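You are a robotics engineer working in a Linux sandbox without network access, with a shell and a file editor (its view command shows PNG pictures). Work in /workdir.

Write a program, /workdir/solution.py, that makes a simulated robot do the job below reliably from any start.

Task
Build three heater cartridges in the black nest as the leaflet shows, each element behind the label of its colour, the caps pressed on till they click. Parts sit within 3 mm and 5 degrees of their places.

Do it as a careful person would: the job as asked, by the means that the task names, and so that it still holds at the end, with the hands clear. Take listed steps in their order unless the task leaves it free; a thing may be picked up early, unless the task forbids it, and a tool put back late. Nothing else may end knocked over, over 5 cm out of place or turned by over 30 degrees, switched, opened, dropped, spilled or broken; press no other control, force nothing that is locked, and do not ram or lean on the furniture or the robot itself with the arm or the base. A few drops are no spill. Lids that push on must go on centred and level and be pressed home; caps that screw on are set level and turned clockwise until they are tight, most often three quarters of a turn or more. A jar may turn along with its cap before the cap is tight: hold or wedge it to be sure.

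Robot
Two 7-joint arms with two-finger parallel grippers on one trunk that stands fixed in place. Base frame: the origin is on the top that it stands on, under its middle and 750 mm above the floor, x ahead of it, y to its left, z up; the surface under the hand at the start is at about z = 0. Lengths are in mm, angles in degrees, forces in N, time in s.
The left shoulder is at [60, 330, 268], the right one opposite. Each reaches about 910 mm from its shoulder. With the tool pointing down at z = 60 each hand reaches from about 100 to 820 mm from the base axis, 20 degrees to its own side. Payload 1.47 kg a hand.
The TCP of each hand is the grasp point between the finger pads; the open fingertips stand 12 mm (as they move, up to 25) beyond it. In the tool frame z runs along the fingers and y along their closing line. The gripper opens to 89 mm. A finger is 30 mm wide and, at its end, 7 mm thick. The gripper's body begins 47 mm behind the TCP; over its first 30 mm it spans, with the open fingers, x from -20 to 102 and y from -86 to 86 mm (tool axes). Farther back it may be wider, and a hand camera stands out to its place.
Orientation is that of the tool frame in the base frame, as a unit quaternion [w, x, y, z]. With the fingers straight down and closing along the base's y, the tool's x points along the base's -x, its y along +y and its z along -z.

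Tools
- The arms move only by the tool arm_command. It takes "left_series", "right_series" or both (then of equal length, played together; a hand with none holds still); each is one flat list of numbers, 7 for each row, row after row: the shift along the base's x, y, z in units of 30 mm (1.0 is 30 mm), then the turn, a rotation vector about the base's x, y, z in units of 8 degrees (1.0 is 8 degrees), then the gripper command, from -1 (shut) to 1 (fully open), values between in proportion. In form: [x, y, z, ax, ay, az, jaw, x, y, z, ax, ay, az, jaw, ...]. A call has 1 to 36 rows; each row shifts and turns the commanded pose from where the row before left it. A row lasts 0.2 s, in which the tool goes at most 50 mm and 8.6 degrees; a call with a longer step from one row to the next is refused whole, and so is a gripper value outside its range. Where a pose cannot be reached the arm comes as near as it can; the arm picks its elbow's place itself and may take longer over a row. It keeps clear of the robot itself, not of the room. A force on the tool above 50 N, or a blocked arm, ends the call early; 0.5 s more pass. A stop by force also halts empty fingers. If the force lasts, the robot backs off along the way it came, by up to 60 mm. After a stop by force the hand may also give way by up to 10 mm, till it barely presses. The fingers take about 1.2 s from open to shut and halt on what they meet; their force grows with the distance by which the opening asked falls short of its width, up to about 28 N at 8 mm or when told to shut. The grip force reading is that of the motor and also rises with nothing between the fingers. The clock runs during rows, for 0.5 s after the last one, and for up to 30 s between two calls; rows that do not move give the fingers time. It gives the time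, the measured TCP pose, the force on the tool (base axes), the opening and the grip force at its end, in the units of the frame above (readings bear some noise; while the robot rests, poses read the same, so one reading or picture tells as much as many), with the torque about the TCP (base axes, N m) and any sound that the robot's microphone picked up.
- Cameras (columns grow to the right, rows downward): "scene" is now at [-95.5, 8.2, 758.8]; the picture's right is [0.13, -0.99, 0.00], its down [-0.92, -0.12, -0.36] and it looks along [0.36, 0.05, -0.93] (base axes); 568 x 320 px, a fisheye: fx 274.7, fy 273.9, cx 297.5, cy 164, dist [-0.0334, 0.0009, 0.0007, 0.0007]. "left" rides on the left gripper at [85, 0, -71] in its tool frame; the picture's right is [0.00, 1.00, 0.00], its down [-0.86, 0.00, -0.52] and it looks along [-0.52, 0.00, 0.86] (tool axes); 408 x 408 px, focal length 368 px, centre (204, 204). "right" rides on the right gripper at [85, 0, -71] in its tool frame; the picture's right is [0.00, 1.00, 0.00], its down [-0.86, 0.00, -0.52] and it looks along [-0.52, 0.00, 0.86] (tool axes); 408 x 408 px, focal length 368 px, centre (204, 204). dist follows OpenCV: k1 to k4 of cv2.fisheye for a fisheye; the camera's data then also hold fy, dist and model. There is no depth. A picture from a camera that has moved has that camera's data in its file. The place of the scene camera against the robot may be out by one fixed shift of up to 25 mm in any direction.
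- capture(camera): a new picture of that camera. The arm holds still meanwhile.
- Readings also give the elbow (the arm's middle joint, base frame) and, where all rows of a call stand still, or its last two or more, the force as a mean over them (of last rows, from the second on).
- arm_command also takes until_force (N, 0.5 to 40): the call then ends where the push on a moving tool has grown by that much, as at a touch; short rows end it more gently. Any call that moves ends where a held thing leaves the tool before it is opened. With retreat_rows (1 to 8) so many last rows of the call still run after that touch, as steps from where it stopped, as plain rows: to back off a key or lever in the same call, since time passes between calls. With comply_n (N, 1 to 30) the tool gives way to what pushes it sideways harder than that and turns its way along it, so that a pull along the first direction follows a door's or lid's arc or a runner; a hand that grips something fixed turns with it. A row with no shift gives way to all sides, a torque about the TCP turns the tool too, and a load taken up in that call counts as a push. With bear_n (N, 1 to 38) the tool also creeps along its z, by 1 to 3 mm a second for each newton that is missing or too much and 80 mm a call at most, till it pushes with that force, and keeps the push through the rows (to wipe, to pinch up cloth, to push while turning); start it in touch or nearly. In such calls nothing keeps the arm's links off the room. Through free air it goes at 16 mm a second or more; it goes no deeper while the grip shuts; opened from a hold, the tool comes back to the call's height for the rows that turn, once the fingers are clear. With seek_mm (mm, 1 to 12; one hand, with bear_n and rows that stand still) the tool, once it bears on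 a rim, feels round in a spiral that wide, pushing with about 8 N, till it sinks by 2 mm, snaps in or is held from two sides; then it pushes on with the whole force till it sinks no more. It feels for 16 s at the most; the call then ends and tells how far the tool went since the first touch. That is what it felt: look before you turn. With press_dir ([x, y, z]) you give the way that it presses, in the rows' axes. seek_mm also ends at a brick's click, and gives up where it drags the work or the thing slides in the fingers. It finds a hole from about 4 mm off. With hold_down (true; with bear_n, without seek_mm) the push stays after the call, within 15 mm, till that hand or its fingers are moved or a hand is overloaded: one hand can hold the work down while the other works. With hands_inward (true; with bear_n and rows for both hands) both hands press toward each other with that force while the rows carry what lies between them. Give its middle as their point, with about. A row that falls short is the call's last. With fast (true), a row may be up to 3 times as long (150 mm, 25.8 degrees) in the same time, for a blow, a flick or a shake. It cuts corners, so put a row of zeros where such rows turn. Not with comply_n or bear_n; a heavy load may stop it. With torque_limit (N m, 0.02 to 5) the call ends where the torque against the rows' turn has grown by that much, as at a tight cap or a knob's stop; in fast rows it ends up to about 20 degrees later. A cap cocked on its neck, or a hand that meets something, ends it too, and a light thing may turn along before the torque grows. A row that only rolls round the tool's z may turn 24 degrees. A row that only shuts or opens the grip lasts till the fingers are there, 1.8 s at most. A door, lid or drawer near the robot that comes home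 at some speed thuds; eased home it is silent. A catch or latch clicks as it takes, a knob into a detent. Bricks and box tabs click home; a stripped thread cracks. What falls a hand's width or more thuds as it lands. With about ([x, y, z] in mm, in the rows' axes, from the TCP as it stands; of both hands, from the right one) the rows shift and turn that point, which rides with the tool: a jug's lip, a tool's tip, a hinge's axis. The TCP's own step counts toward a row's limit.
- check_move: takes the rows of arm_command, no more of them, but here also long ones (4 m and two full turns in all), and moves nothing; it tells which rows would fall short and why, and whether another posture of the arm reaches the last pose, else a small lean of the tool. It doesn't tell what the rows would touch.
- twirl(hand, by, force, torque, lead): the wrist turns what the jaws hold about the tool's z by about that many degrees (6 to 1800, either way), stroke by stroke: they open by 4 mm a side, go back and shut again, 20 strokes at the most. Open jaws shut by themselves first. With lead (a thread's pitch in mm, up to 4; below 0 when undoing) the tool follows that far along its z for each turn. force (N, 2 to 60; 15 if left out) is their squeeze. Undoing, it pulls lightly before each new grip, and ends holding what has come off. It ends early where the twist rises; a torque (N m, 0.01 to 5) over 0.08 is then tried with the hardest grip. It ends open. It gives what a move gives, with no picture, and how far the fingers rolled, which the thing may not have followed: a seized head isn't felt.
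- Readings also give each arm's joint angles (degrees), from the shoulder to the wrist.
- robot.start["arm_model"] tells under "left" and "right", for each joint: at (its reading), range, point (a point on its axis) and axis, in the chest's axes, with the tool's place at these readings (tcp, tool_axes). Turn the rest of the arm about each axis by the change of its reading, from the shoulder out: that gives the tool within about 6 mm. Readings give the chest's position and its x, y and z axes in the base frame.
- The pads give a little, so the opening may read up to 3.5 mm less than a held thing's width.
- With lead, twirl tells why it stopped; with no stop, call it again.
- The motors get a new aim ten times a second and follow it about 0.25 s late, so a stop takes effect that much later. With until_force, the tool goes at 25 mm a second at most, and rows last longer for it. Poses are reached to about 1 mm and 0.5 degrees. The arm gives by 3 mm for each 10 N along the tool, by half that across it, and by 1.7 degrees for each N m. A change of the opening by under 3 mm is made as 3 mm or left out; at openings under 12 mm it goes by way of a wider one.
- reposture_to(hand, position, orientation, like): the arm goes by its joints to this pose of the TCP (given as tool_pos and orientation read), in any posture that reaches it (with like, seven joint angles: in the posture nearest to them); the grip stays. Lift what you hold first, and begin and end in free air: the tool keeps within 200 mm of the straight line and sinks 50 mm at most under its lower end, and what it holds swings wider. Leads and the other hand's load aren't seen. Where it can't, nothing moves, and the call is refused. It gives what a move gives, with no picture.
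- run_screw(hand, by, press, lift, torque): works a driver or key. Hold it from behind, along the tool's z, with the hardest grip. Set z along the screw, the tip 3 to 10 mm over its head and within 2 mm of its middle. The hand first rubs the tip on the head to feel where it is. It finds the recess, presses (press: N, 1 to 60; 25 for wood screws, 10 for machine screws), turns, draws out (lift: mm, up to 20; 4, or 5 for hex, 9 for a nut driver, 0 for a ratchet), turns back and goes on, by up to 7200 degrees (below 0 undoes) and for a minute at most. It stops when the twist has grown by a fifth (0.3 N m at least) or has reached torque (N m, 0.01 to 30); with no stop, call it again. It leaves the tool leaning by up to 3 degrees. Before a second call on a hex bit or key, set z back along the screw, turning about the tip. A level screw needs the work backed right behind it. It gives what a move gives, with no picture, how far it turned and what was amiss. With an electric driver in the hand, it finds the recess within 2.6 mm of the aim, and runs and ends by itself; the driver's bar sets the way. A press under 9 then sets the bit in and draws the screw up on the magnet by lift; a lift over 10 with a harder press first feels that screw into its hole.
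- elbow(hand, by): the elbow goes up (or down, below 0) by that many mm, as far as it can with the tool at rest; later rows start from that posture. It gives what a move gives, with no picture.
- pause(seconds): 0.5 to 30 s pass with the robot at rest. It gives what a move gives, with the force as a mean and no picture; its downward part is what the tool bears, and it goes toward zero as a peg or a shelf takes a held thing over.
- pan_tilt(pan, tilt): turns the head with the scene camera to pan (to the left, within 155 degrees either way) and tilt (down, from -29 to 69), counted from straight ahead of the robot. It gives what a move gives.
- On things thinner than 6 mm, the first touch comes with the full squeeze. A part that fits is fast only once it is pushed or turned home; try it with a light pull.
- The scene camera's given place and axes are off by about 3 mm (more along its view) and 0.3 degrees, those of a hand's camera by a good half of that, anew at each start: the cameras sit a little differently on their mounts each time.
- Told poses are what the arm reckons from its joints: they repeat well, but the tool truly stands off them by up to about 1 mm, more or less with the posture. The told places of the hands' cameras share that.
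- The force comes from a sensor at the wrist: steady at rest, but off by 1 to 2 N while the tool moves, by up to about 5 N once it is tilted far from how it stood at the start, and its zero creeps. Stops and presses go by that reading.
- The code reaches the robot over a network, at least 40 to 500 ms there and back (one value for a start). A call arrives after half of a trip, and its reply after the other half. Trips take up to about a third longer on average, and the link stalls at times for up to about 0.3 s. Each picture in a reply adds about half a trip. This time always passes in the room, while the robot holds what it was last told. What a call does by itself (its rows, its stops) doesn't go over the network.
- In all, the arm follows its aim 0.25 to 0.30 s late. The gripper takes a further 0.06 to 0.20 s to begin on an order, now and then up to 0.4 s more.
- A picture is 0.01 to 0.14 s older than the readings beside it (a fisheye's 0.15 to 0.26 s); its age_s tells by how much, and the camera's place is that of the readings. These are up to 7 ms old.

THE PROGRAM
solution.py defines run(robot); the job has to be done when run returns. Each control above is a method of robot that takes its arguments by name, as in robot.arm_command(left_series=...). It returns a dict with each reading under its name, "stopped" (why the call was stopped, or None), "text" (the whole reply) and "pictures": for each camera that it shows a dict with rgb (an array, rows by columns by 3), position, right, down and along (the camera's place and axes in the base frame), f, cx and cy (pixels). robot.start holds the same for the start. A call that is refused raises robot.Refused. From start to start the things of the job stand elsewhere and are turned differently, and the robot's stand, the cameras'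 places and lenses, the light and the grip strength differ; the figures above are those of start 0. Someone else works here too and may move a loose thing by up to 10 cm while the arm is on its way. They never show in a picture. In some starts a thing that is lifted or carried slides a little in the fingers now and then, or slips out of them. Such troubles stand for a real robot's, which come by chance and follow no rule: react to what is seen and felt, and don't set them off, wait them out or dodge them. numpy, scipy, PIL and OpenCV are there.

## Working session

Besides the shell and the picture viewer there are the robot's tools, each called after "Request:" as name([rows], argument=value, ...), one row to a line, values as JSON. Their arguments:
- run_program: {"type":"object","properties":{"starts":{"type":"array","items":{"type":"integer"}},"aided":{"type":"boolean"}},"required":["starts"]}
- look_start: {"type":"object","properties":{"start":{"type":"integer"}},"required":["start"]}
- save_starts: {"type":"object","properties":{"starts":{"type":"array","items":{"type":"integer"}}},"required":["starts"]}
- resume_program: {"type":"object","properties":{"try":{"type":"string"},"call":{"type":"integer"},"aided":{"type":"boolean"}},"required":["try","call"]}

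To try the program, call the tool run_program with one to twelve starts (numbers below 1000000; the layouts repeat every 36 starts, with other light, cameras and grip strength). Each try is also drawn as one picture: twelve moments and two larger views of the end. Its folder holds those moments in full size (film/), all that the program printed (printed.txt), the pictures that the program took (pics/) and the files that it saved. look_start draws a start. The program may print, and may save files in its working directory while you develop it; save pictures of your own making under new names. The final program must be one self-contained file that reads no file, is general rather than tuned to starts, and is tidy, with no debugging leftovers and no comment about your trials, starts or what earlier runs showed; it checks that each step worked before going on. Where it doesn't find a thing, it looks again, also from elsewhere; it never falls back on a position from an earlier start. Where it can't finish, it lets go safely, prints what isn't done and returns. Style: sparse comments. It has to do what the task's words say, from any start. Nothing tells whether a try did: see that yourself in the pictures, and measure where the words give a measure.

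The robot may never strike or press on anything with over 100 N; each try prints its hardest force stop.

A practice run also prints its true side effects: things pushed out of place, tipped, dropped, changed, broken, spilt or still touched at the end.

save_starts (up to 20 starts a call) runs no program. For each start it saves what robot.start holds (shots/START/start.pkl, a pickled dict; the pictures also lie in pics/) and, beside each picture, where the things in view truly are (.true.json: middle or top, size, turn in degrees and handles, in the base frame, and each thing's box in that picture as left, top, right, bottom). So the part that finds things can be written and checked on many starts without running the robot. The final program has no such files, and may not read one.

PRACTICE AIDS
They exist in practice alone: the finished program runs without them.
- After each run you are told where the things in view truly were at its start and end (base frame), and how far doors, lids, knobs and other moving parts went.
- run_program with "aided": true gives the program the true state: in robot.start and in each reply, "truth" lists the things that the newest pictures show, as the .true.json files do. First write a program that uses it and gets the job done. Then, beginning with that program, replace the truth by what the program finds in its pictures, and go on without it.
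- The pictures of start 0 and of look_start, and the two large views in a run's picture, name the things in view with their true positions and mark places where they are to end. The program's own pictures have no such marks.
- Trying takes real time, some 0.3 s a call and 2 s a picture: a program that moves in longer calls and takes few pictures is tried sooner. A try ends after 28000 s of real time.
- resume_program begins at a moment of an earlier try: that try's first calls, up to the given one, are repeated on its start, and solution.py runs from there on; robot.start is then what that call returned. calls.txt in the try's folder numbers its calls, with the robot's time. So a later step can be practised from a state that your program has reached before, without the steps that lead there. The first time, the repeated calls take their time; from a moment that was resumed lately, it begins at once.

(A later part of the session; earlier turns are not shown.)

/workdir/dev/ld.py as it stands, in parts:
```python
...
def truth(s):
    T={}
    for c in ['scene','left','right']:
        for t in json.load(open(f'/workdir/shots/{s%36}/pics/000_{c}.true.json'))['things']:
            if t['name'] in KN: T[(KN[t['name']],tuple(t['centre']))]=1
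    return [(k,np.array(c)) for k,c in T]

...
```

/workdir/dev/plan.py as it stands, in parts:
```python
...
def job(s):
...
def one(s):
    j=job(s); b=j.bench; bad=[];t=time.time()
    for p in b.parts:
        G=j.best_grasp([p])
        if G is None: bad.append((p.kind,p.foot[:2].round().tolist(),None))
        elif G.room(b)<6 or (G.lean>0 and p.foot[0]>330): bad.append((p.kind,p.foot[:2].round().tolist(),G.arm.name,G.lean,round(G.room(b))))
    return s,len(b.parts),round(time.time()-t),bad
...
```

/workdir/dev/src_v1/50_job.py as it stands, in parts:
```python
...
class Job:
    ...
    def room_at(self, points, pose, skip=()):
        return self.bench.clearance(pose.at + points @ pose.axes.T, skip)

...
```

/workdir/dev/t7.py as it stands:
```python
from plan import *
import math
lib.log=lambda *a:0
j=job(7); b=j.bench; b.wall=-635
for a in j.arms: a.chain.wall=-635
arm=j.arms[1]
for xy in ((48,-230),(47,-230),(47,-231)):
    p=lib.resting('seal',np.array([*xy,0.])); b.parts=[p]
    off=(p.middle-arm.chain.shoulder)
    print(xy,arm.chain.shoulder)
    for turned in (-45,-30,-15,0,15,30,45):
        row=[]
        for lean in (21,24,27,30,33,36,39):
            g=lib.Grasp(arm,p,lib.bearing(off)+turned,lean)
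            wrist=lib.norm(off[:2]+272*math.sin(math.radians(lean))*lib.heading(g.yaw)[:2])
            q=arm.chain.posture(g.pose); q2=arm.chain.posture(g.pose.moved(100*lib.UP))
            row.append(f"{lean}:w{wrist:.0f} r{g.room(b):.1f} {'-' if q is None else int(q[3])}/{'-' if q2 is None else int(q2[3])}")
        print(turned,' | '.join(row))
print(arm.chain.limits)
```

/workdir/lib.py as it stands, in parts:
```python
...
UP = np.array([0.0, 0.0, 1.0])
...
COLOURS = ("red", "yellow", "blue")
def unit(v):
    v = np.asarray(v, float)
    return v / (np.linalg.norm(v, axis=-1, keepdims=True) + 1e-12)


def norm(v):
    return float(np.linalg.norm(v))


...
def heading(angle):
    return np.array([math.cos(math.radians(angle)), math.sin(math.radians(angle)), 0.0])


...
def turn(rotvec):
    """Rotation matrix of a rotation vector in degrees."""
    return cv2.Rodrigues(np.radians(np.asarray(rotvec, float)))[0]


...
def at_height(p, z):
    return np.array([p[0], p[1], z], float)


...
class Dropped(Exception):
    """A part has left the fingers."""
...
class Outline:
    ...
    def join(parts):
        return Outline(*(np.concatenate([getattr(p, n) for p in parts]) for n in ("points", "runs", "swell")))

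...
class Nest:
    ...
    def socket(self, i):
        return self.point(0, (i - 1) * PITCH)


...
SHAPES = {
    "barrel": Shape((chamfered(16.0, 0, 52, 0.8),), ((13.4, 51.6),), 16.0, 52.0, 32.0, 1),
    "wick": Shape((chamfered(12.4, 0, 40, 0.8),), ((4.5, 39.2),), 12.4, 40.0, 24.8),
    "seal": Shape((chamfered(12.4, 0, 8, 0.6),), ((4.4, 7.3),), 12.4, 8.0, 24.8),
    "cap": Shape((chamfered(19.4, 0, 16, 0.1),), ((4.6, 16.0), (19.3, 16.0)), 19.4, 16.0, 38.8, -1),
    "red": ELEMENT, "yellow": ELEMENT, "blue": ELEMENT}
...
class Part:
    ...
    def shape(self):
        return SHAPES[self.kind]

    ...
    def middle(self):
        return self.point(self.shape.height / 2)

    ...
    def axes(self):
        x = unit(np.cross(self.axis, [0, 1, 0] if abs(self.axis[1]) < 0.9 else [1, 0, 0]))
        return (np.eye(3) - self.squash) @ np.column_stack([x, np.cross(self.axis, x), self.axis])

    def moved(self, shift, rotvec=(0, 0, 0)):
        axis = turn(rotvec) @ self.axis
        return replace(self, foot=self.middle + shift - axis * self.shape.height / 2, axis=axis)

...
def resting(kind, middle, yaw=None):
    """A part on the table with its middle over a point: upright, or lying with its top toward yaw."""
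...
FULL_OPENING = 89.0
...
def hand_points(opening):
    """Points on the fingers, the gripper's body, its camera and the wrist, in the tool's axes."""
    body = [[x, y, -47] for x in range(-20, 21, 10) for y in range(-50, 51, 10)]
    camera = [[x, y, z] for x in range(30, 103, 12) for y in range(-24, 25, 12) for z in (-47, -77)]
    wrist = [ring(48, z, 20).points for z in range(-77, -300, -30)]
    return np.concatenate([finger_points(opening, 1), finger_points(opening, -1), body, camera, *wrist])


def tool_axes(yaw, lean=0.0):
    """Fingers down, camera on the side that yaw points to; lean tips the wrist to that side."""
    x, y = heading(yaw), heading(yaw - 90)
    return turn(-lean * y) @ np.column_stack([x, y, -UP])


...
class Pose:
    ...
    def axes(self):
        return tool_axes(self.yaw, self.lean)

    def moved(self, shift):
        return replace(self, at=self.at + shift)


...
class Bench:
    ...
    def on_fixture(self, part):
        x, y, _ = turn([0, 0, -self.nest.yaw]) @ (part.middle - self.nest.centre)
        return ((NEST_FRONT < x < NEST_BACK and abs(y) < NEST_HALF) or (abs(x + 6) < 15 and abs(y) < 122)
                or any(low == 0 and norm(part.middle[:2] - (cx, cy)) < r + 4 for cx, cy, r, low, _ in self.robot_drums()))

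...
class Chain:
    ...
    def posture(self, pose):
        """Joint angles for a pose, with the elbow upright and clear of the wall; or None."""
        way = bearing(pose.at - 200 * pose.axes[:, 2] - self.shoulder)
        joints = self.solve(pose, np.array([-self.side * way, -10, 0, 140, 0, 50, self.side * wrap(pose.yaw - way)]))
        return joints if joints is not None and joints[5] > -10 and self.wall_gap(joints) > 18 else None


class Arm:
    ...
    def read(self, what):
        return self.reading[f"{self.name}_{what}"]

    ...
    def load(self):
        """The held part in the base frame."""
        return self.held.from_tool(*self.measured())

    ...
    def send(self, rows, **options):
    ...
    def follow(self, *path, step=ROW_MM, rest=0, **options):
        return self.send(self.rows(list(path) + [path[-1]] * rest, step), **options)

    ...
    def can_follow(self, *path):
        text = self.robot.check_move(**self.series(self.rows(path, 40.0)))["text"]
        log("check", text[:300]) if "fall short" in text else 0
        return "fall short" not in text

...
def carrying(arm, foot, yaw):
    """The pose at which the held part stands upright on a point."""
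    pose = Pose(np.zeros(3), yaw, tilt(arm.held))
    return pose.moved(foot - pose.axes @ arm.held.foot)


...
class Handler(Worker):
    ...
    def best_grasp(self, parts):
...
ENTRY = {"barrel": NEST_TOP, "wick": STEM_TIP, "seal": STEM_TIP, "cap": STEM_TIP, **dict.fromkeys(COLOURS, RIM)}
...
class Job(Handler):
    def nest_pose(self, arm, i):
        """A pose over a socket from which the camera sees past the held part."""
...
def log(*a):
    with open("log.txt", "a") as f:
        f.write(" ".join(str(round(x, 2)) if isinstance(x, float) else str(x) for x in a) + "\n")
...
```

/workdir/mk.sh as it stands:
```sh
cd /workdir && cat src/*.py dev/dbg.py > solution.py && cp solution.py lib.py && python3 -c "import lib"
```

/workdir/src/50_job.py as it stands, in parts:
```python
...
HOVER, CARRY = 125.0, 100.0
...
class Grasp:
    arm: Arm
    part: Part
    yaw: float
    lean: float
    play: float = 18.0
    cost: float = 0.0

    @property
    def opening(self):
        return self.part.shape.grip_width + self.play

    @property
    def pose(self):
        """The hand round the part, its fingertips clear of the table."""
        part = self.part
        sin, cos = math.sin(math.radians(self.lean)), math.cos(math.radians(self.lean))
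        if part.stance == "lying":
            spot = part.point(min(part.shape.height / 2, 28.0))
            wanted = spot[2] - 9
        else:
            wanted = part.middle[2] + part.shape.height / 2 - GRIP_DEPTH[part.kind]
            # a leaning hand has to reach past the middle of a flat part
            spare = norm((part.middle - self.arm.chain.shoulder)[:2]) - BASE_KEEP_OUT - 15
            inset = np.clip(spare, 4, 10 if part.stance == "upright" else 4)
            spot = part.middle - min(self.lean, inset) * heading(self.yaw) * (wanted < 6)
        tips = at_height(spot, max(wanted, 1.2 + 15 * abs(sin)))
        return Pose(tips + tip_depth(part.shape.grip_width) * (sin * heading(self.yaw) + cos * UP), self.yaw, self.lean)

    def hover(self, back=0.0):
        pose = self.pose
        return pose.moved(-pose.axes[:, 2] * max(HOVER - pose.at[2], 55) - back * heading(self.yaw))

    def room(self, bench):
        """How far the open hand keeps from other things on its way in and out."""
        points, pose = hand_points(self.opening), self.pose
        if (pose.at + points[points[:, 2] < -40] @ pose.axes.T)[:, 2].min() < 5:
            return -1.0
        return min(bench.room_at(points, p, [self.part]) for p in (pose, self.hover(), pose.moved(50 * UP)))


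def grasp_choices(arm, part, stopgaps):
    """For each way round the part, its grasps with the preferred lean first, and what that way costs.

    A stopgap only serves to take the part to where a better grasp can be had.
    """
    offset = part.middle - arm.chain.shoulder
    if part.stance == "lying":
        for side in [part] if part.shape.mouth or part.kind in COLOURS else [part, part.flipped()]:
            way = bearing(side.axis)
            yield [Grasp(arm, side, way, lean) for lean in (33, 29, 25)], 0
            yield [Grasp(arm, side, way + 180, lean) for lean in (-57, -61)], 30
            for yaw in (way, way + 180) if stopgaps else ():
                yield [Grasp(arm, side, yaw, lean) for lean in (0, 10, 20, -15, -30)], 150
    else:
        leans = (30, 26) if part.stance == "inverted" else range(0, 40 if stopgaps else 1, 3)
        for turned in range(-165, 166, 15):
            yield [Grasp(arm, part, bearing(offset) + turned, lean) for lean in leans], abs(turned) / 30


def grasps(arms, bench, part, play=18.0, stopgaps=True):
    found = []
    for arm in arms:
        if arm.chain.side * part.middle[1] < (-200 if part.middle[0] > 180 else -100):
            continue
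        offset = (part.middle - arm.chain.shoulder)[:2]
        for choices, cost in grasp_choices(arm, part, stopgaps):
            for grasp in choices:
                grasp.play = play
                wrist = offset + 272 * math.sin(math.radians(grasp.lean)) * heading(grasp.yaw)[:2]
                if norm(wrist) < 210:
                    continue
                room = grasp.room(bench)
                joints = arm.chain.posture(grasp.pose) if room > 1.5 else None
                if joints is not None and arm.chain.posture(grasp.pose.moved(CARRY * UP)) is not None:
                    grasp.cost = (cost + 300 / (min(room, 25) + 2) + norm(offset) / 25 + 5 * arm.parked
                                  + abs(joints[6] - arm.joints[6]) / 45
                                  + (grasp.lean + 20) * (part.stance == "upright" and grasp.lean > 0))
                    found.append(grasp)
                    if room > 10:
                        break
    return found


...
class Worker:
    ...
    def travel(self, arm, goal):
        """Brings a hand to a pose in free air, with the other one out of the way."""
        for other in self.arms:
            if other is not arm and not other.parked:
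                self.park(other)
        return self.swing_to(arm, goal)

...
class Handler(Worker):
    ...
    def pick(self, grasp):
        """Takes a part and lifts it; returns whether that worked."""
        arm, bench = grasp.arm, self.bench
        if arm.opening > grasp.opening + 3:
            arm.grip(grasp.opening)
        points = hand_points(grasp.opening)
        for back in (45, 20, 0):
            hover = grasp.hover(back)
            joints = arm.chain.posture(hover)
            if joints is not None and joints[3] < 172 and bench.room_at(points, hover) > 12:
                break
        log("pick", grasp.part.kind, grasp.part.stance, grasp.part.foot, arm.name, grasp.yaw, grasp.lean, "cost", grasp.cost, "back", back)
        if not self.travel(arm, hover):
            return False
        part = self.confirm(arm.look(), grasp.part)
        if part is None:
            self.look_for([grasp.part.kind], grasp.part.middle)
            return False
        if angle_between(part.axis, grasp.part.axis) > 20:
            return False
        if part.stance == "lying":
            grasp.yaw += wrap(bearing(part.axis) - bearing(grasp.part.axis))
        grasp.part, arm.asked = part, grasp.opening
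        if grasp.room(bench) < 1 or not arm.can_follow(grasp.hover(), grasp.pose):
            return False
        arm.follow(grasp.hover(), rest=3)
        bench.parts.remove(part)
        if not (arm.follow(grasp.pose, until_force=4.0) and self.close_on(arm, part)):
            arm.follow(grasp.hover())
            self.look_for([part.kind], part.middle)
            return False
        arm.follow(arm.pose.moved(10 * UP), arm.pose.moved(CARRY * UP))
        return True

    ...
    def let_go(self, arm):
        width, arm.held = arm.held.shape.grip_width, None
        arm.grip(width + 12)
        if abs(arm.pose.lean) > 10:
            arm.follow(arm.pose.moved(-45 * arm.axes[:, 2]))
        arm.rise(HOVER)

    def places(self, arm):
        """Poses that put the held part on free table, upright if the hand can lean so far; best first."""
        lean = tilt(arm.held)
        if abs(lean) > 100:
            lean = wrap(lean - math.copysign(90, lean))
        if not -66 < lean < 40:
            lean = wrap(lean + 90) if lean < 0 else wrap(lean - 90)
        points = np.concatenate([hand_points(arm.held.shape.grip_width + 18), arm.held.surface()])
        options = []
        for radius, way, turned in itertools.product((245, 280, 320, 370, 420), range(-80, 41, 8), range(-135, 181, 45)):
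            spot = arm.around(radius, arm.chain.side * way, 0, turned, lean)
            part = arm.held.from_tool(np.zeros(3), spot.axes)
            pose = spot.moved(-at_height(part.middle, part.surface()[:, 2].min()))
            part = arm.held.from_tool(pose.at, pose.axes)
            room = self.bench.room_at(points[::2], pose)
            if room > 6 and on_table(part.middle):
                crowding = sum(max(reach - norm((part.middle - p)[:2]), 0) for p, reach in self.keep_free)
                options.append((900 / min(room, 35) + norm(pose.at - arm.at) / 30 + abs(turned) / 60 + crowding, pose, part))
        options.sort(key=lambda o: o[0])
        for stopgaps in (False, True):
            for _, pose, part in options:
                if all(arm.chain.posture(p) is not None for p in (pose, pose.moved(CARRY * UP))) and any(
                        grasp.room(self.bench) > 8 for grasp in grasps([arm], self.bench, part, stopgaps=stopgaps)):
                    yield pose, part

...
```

```bash
cd /workdir && python3 - <<'EOF'
def sub(f,a,b,n=1):
    s=open(f).read(); assert s.count(a)>=1,(f,a); open(f,'w').write(s.replace(a,b,n))
J='src/50_job.py'
sub(J,'''    def hover(self, back=0.0):
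        pose = self.pose
        return pose.moved(-pose.axes[:, 2] * max(HOVER - pose.at[2], 55) - back * heading(self.yaw))
''','''    @property
    def above(self):
        pose = self.pose
        return pose.moved(max(HOVER - pose.at[2], 55) * UP)

    def outlook(self, bench):
        """A pose near the way in from which the camera sees the part."""
        pose, points, options = self.pose, hand_points(self.opening), []
        behind = pose.moved(-pose.axes[:, 2] * max(HOVER - pose.at[2], 55))
        for back in (45, 20, 0) if self.lean >= 0 else (0, -30, -60):
            pose = replace(behind, at=at_height(behind.at - back * heading(self.yaw), max(behind.at[2], HOVER - 25)))
            joints = self.arm.chain.posture(pose)
            if joints is not None and joints[3] < 172:
                options.append((min(bench.room_at(points, pose), 12), pose))
        return max(options, key=lambda o: o[0])[1] if options else self.above
''')
sub(J,'''for p in (pose, self.hover(), pose.moved(50 * UP)))''','''for p in (pose, pose.moved(50 * UP), self.above))''')
sub(J,'''        points = hand_points(grasp.opening)
        for back in (45, 20, 0):
            hover = grasp.hover(back)
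            joints = arm.chain.posture(hover)
            if joints is not None and joints[3] < 172 and bench.room_at(points, hover) > 12:
                break
        log("pick", grasp.part.kind, grasp.part.stance, grasp.part.foot, arm.name, grasp.yaw, grasp.lean, "cost", grasp.cost, "back", back)
        if not self.travel(arm, hover):
''','''        log("pick", grasp.part.kind, grasp.part.stance, grasp.part.foot, arm.name, grasp.yaw, grasp.lean, "cost", grasp.cost)
        if not self.travel(arm, grasp.outlook(bench)):
''')
s=open(J).read().replace("grasp.hover()","grasp.above"); open(J,'w').write(s)
sub(J,'''        if abs(arm.pose.lean) > 10:
            arm.follow(arm.pose.moved(-45 * arm.axes[:, 2]))
''','')
EOF
sh mk.sh; grep -n "hover\|above" src/50_job.py; cd dev; python3 t7.py | sed -n 17,25p
```

```text
40:    def above(self):
53:        return max(options, key=lambda o: o[0])[1] if options else self.above
60:        return min(bench.room_at(points, p, [self.part]) for p in (pose, pose.moved(50 * UP), self.above))
332:        if grasp.room(bench) < 1 or not arm.can_follow(grasp.above, grasp.pose):
334:        arm.follow(grasp.above, rest=3)
337:            arm.follow(grasp.above)
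(47, -231) [  60.  -330.   268.1]
-45 21:w182 r-10.1 -/- | 24:w195 r-9.8 -/- | 27:w207 r-9.5 -/173 | 30:w218 r-9.2 -/171 | 33:w230 r-8.8 176/170 | 36:w241 r-8.4 173/168 | 39:w252 r-1.0 171/166
-30 21:w191 r-6.6 -/- | 24:w203 r-6.3 -/173 | 27:w216 r-5.9 -/172 | 30:w228 r-5.5 177/170 | 33:w240 r-5.0 174/168 | 36:w251 r-4.5 172/166 | 39:w262 r-1.0 169/164
-15 21:w196 r-0.1 -/174 | 24:w209 r0.3 -/173 | 27:w221 r0.7 178/171 | 30:w234 r1.2 176/169 | 33:w246 r1.6 173/167 | 36:w258 r2.1 170/165 | 39:w269 r-1.0 168/163
0 21:w197 r6.3 -/174 | 24:w210 r6.6 -/172 | 27:w223 r7.0 178/170 | 30:w236 r7.5 175/168 | 33:w248 r2.1 173/167 | 36:w260 r-9.7 170/165 | 39:w271 r-1.0 167/163
15 21:w196 r-0.1 -/- | 24:w209 r0.3 -/173 | 27:w221 r0.7 178/171 | 30:w234 r1.2 176/169 | 33:w246 r1.6 173/167 | 36:w258 r-5.1 170/165 | 39:w269 r-1.0 168/163
30 21:w191 r-6.6 -/- | 24:w203 r-6.3 -/173 | 27:w216 r-5.9 -/172 | 30:w228 r-5.5 177/170 | 33:w240 r-5.0 174/168 | 36:w251 r-4.5 172/166 | 39:w262 r-1.0 169/164
45 21:w182 r-10.1 -/- | 24:w195 r-9.8 -/- | 27:w207 r-9.5 -/173 | 30:w218 r-9.2 -/171 | 33:w230 r-8.8 176/170 | 36:w241 r-8.4 173/168 | 39:w252 r-1.0 171/166
[[-175.  175.]
```

```bash
cd /workdir/dev && cat > t_map.py <<'EOF'
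from plan import *
lib.log=lambda *a:0
kind=sys.argv[1]; s=int(sys.argv[2])
j=job(s); b=j.bench
xs=range(-60,261,20); ys=range(-520,1,20)
def row(x):
    o=''
    for y in ys:
        p=lib.resting(kind,np.array([x,y,0.])); b.parts=[p]
        r=lib.norm(p.middle[:2]-[60,-330])
        if r<63+p.shape.radius or lib.norm(p.middle[:2])<56+p.shape.radius or b.on_fixture(p): o+='  #'; continue
        G=j.best_grasp([p]); o+='  X' if G is None else '%3d'%G.lean
    return '%4d'%x+o
if __name__=='__main__':
    print('wall',b.wall); print('    '+''.join('%3d'%(-y//10) for y in ys))
    for r in Pool(2).imap(row,xs): print(r,flush=True)
EOF
timeout 570 python3 t_map.py seal 7; python3 - <<'EOF'
from ld import *
R=[]
for s in range(36):
    for k,c in truth(s):
        d=min(np.hypot(c[0]-60,c[1]-330),np.hypot(c[0]-60,c[1]+330))
        if d<135 or np.hypot(*c[:2])<115 or c[0]<40: R.append((round(d),round(np.hypot(*c[:2])),s,k,c[:2].round().tolist()))
print(*sorted(R),sep='\n')
EOF
```

```text
wall -637
     52 50 48 46 44 42 40 38 36 34 32 30 28 26 24 22 20 18 16 14 12 10  8  6  4  2  0
 -60  0  6  9 12 15 18 21 21 24 24 24 24 21 21 18 15 12  9  6  0  0  0  0  9  X  #  #
 -40  3  6 12 15 18 21 24 27 27 36 36 27 27 24 21 18 15 12  6  3  0  0  0  X  #  #  #
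 -20  6  9 15 18 21 24 27 27  X  X  X  X 27 27 24 21 18 15  9  6  0  0  9  #  #  #  #
   0  9 12 15 18 24 27 27  X  #  #  #  #  X 27 27 24 18 15 12  9  3  0  9  #  #  #  #
  20  9 12 18 21 24 27  X  #  #  #  #  #  #  X 27 24 21 18 15  9  3  0  6  #  #  #  #
  40 12 12 18 21 27 27  #  #  #  #  #  #  #  # 27 27 21 18 15 12  6  0 15  X  #  #  #
  60 12 15 18 21 27 33  #  #  #  #  #  #  #  # 36 27 21 18 15  9  6  0 12 27  X  #  #
  80 12 12 18 21 27 27  #  #  #  #  #  #  #  # 27 27 21 18 12  9  3  0  0 18 24 36  X
 100  9 12 18 21 24 27  X  #  #  #  #  #  #  X 27 24 21 18 12  9  3  0  0  0 18 21 24
 120  9 12 15 18 24 27 27  X  #  #  #  #  X 27 27 24 18 15 12  6  3  0  0  0  0 12 15
 140  6  9 15 18 21 24 27 27  X  X  X  X 27 27 24 21 18 15  9  6  0  0  0  0  0  0  0
 160  3  6 12 15 18 21 24 27 27 27 27 27 27 24 21 18 15 12  6  3  0  0  0  0  0  0  0
 180  0  6  9 12 15 18 21 21 24 24 24 24 21 21 18 15 12  9  6  0  0  0  0  0  0  0  0
 200  0  3  6  9 12 15 15 18 18 21 21 18 18 15 15 12  0  0  0  0  0  0  0  0  0  0  0
 220  0  0  3  6  9 12 12 15 15 15 15 15 15 12 12  9  0  0  0  0  0  0  0  0  0  0  0
 240  0  0  0  0  3  6  9  9 12 12 12 12  9  9  6  3  0  0  0  0  0  0  0  0  0  0  0
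 260  0  0  0  0  0  3  3  6  6  6  6  6  6  3  3  0  0  0  0  0  0  0  0  9  X  X  X
(91, 275, 28, 'wick', [109.0, -253.0])
(93, 313, 33, 'seal', [139.0, -280.0])
(101, 235, 7, 'seal', [48.0, -230.0])
(107, 230, 11, 'cap', [58.0, -223.0])
(108, 337, 20, 'cap', [162.0, -295.0])
(111, 356, 27, 'red', [170.0, 313.0])
(112, 243, 14, 'barrel', [95.0, 224.0])
(114, 248, 8, 'cap', [104.0, -225.0])
(114, 385, 8, 'wick', [173.0, -344.0])
(116, 313, 16, 'blue', [159.0, 270.0])
(119, 217, 25, 'wick', [31.0, -215.0])
(121, 274, 21, 'red', [137.0, 237.0])
(122, 226, 7, 'blue', [84.0, 210.0])
(122, 288, 31, 'cap', [149.0, -246.0])
(122, 373, 5, 'blue', [182.0, 326.0])
(123, 312, 4, 'blue', [164.0, 265.0])
(124, 278, 22, 'wick', [143.0, -238.0])
(130, 205, 30, 'barrel', [36.0, 202.0])
(132, 204, 0, 'wick', [47.0, -199.0])
(132, 226, 35, 'cap', [98.0, -204.0])
(132, 241, 13, 'barrel', [117.0, 211.0])
(134, 367, 15, 'blue', [193.0, 312.0])
(139, 298, 11, 'seal', [-73.0, -289.0])
(177, 160, 27, 'wick', [12.0, -160.0])
(198, 152, 21, 'barrel', [-22.0, 150.0])
(235, 108, 21, 'wick', [51.0, 95.0])
(247, 107, 10, 'wick', [67.0, -83.0])
(272, 91, 31, 'seal', [70.0, -58.0])
(274, 98, 31, 'seal', [80.0, 57.0])
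(279, 114, 21, 'seal', [100.0, 54.0])
(293, 81, 16, 'seal', [72.0, 37.0])
(301, 101, 13, 'wick', [96.0, 31.0])
(320, 97, 24, 'barrel', [96.0, 12.0])
(332, 111, 25, 'seal', [111.0, -2.0])
```

```bash
cd /workdir/dev && sed -i 's/Pool(6)/Pool(2)/' plan.py && timeout 578 python3 plan.py
```

```text
10 14 12 [('wick', [67.0, -83.0], 'right', 0, 6)]
14 15 7 [('barrel', [585.0, 247.0], 'left', 15, 15)]
16 12 10 [('seal', [72.0, 37.0], None)]
32 13 16 [('wick', [348.0, 85.0], 'left', 0, 5), ('seal', [564.0, -198.0], 'right', 12, 15)]
34 15 9 [('wick', [354.0, 36.0], 'left', 0, 5)]
```

```bash
cd /workdir && python3 - <<'EOF'
def sub(f,a,b,n=1):
    s=open(f).read(); assert s.count(a)>=1,(f,a); open(f,'w').write(s.replace(a,b,n))
J='src/50_job.py'
s=open(J).read()
i=s.index('    @property\n    def above'); k=s.index('def grasp_choices')
s=s[:i]+'''    def above(self, slant):
        """The start of a way in that leans by so many degrees."""
        pose = self.pose
        return pose.moved(-tool_axes(self.yaw, slant)[:, 2] * max(HOVER - pose.at[2], 55))

    def way_in(self, bench):
        """How far the open hand keeps from other things, and where it comes from: above, else along the fingers."""
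        points, pose = hand_points(self.opening), self.pose
        room, best = bench.room_at(points, pose, [self.part]), (-1.0, None)
        if room > 0 and (pose.at + points[points[:, 2] < -40] @ pose.axes.T)[:, 2].min() > 5:
            for start in (self.above(0), self.above(self.lean)):
                if best[0] < min(room, 10):
                    way = (start, start.moved((pose.at - start.at) / 2))
                    best = max(best, (min(room, *(bench.room_at(points, p, [self.part]) for p in way)), start), key=lambda o: o[0])
        return best

    def outlook(self, bench):
        """A pose near the way in from which the camera sees the part."""
        behind, points, options = self.above(self.lean), hand_points(self.opening), []
        for back in (45, 20, 0) if self.lean >= 0 else (0, -30, -60):
            pose = replace(behind, at=at_height(behind.at - back * heading(self.yaw), max(behind.at[2], HOVER - 25)))
            joints = self.arm.chain.posture(pose)
            if joints is not None and joints[3] < 172:
                options.append((min(bench.room_at(points, pose), 12), pose))
        return max(options, key=lambda o: o[0])[1] if options else behind


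'''+s[k:]
open(J,'w').write(s)
sub(J,'''                room = grasp.room(bench)
                joints = arm.chain.posture(grasp.pose) if room > 1.5 else None
                if joints is not None and arm.chain.posture(grasp.pose.moved(CARRY * UP)) is not None:
''','''                grasp.room, start = grasp.way_in(bench)
                joints = arm.chain.posture(grasp.pose) if grasp.room > 1.5 else None
                if joints is not None and arm.chain.posture(start) is not None:
''')
sub(J,"300 / (min(room, 25) + 2)","300 / (min(grasp.room, 25) + 2)")
sub(J,"                    if room > 10:\n                        break","                    if grasp.room > 10:\n                        break")
sub(J,"    cost: float = 0.0\n","    room: float = 0.0\n    cost: float = 0.0\n")
sub(J,"grasp.room(self.bench) > 8","grasp.room > 8")
sub(J,'''        if grasp.room(bench) < 1 or not arm.can_follow(grasp.above, grasp.pose):
            return False
        arm.follow(grasp.above, rest=3)
''','''        room, start = grasp.way_in(bench)
        if room < 1 or not arm.can_follow(start, grasp.pose):
            return False
        arm.follow(start, rest=3)
''')
sub(J,"            arm.follow(grasp.above)\n","            arm.follow(start)\n")
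sub(J,"arm.follow(arm.pose.moved(10 * UP), arm.pose.moved(CARRY * UP))","arm.follow(arm.pose.moved(10 * UP), start)")
EOF
sh mk.sh; sed -i 's/G.room(b)/G.room/g' dev/plan.py; cd dev; timeout 570 python3 plan.py
```

```text
10 14 10 [('wick', [67.0, -83.0], 'right', 0, 6)]
14 15 5 [('barrel', [585.0, 247.0], 'left', 15, 15)]
16 12 5 [('seal', [72.0, 37.0], 'right', 21, 5)]
32 13 13 [('wick', [348.0, 85.0], 'left', 0, 5), ('seal', [564.0, -198.0], 'right', 12, 15)]
34 15 8 [('wick', [354.0, 36.0], 'left', 0, 5)]
```

```bash
cd /workdir && python3 - <<'EOF'
def sub(f,a,b,n=1):
    s=open(f).read(); assert s.count(a)>=1,(f,a); open(f,'w').write(s.replace(a,b,n))
J='src/50_job.py'
s=open(J).read()
i=s.index('    def above(self, slant)'); k=s.index('        for back in (45, 20, 0) if')
s=s[:i]+'''    def hover(self, out):
        pose = self.pose
        return pose.moved(out * max(HOVER - pose.at[2], 55))

    def way_out(self, bench):
        """How far the open hand keeps from other things, and which way it leaves: upward, else along the fingers."""
        points, pose = hand_points(self.opening), self.pose
        room, best = bench.room_at(points, pose, [self.part]), (-1.0, UP)
        if room > 0 and (pose.at + points[points[:, 2] < -40] @ pose.axes.T)[:, 2].min() > 5:
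            for out in (UP, -pose.axes[:, 2]):
                if best[0] < min(room, 10):
                    rooms = [bench.room_at(points, pose.moved(out * d), [self.part]) for d in (CARRY / 2, CARRY)]
                    best = max(best, (min(room, *rooms), out), key=lambda o: o[0])
        return best

    def outlook(self, bench):
        """A pose near the way in from which the camera sees the part."""
        behind, points, options = self.hover(-self.pose.axes[:, 2]), hand_points(self.opening), []
'''+s[k:]
open(J,'w').write(s)
sub(J,"grasp.room, start = grasp.way_in(bench)","grasp.room, out = grasp.way_out(bench)")
sub(J,"arm.chain.posture(start) is not None","arm.chain.posture(grasp.pose.moved(CARRY * out)) is not None")
sub(J,'''        room, start = grasp.way_in(bench)
        if room < 1 or not arm.can_follow(start, grasp.pose):
            return False
        arm.follow(start, rest=3)
''','''        room, out = grasp.way_out(bench)
        if room < 1 or not arm.can_follow(grasp.hover(out), grasp.pose):
            return False
        arm.follow(grasp.hover(out), rest=3)
''')
sub(J,"            arm.follow(start)\n","            arm.follow(grasp.hover(out))\n")
sub(J,"arm.follow(arm.pose.moved(10 * UP), start)","arm.follow(arm.pose.moved(10 * UP), arm.pose.moved(CARRY * out))")
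EOF
sh mk.sh; cd dev; timeout 570 python3 plan.py 16 7 28 33 21 10 31 11
```

```text
16 12 6 [('seal', [72.0, 37.0], 'right', 21, 5)]
10 14 10 [('wick', [67.0, -83.0], 'right', 0, 6)]
```

```bash
cd /workdir && python3 -c "
import json;d=json.load(open('shots/0/pics/000_scene.true.json'));print(d.keys());print(d['things'][0]);print(d['things'][-1])" && cat > dev/x_drop.py <<'EOF'

_Job = Job
class Job(_Job):
    """lets parts fall near the nest at random moments"""
    P = 0.45
    def __init__(self, robot):
        super().__init__(robot)
        self.rng = np.random.default_rng(int(abs(robot.start["pictures"]["scene"]["rgb"].astype(int).sum())) % 100000)
        self.count = {}
    def truth(self, kind):
        r = self.robot.capture(camera="scene")
        t = r.get("truth"); t = t["things"] if isinstance(t, dict) else t
        key = kind if kind in COLOURS else {"cap": "end cap"}.get(kind, kind)
        n = self.bench.nest
        log("XTRUTH", kind, [(turn([0, 0, -n.yaw]) @ (np.array(x["centre"]) - at_height(n.centre, 0))).round().tolist() + [x["size"], x.get("yaw")] for x in t if key in x["name"]])
    def look_for(self, kinds, near=None):
        if getattr(self, "fresh", None):
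            self.truth(self.fresh); self.fresh = None
        return super().look_for(kinds, near)
    def insert(self, arm, i):
        kind, rng = arm.held.kind, self.rng
        level = "e" if kind in COLOURS else kind
        if rng.random() < self.P and self.count.get(level, 0) < 2:
            self.count[level] = self.count.get(level, 0) + 1
            came = arm.at.copy()
            if not any(self.travel(arm, pose) for pose in self.nest_pose(arm, i)[:4]):
                return False
            mode = rng.choice(["fly", "fly", "still", "down"])
            held, here = arm.held, arm.pose
            if mode == "fly":
                back = unit(at_height(came - arm.at, 0)) * rng.uniform(50, 110)
                if arm.can_follow(here.moved(back)): arm.follow(here.moved(back))
                rows = arm.rows([here], rng.uniform(12, 25))
            elif mode == "down":
                c = self.nests[arm.name].socket(i)
                rows = arm.rows([carrying(arm, at_height(c, z), here.yaw) for z in (CARRY - 5, ENTRY[kind] + 8)], 8)
            else:
                rows = arm.rows([here] * 2)
            k = 0 if mode != "down" else int(rng.integers(0, 3))
            arm.asked = SHAPES[kind].grip_width + 5
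            rows = [r[:6] + [r[6] if n < k else 2 * arm.asked / FULL_OPENING - 1] for n, r in enumerate(rows)]
            arm.held = None
            arm.send(rows + [[0.0] * 6 + rows[-1][6:]] * 3)
            arm.held = held
            log("XDROP", kind, mode, i)
            self.fresh = kind
            raise Dropped(arm)
        return super().insert(arm, i)
EOF
cat lib.py dev/x_drop.py > solution.py && python3 -c "import solution"
```

```text
dict_keys(['time_s', 'things'])
{'name': 'cartridge barrel', 'centre': [225.0, 56.0, 26.0], 'size': [32.0, 32.0, 52.0], 'yaw': -167.0, 'tilt': 0, 'foot_top_z': [0.0, 52.0], 'box': [292, 141, 303, 159]}
{'name': 'leaflet', 'centre': [618.0, -71.0, 133.0], 'size': [420.0, 193.0, 265.0], 'yaw': -87.0, 'tilt': 0, 'foot_top_z': [0.0, 265.0], 'box': [284, -9, 430, 90]}
```

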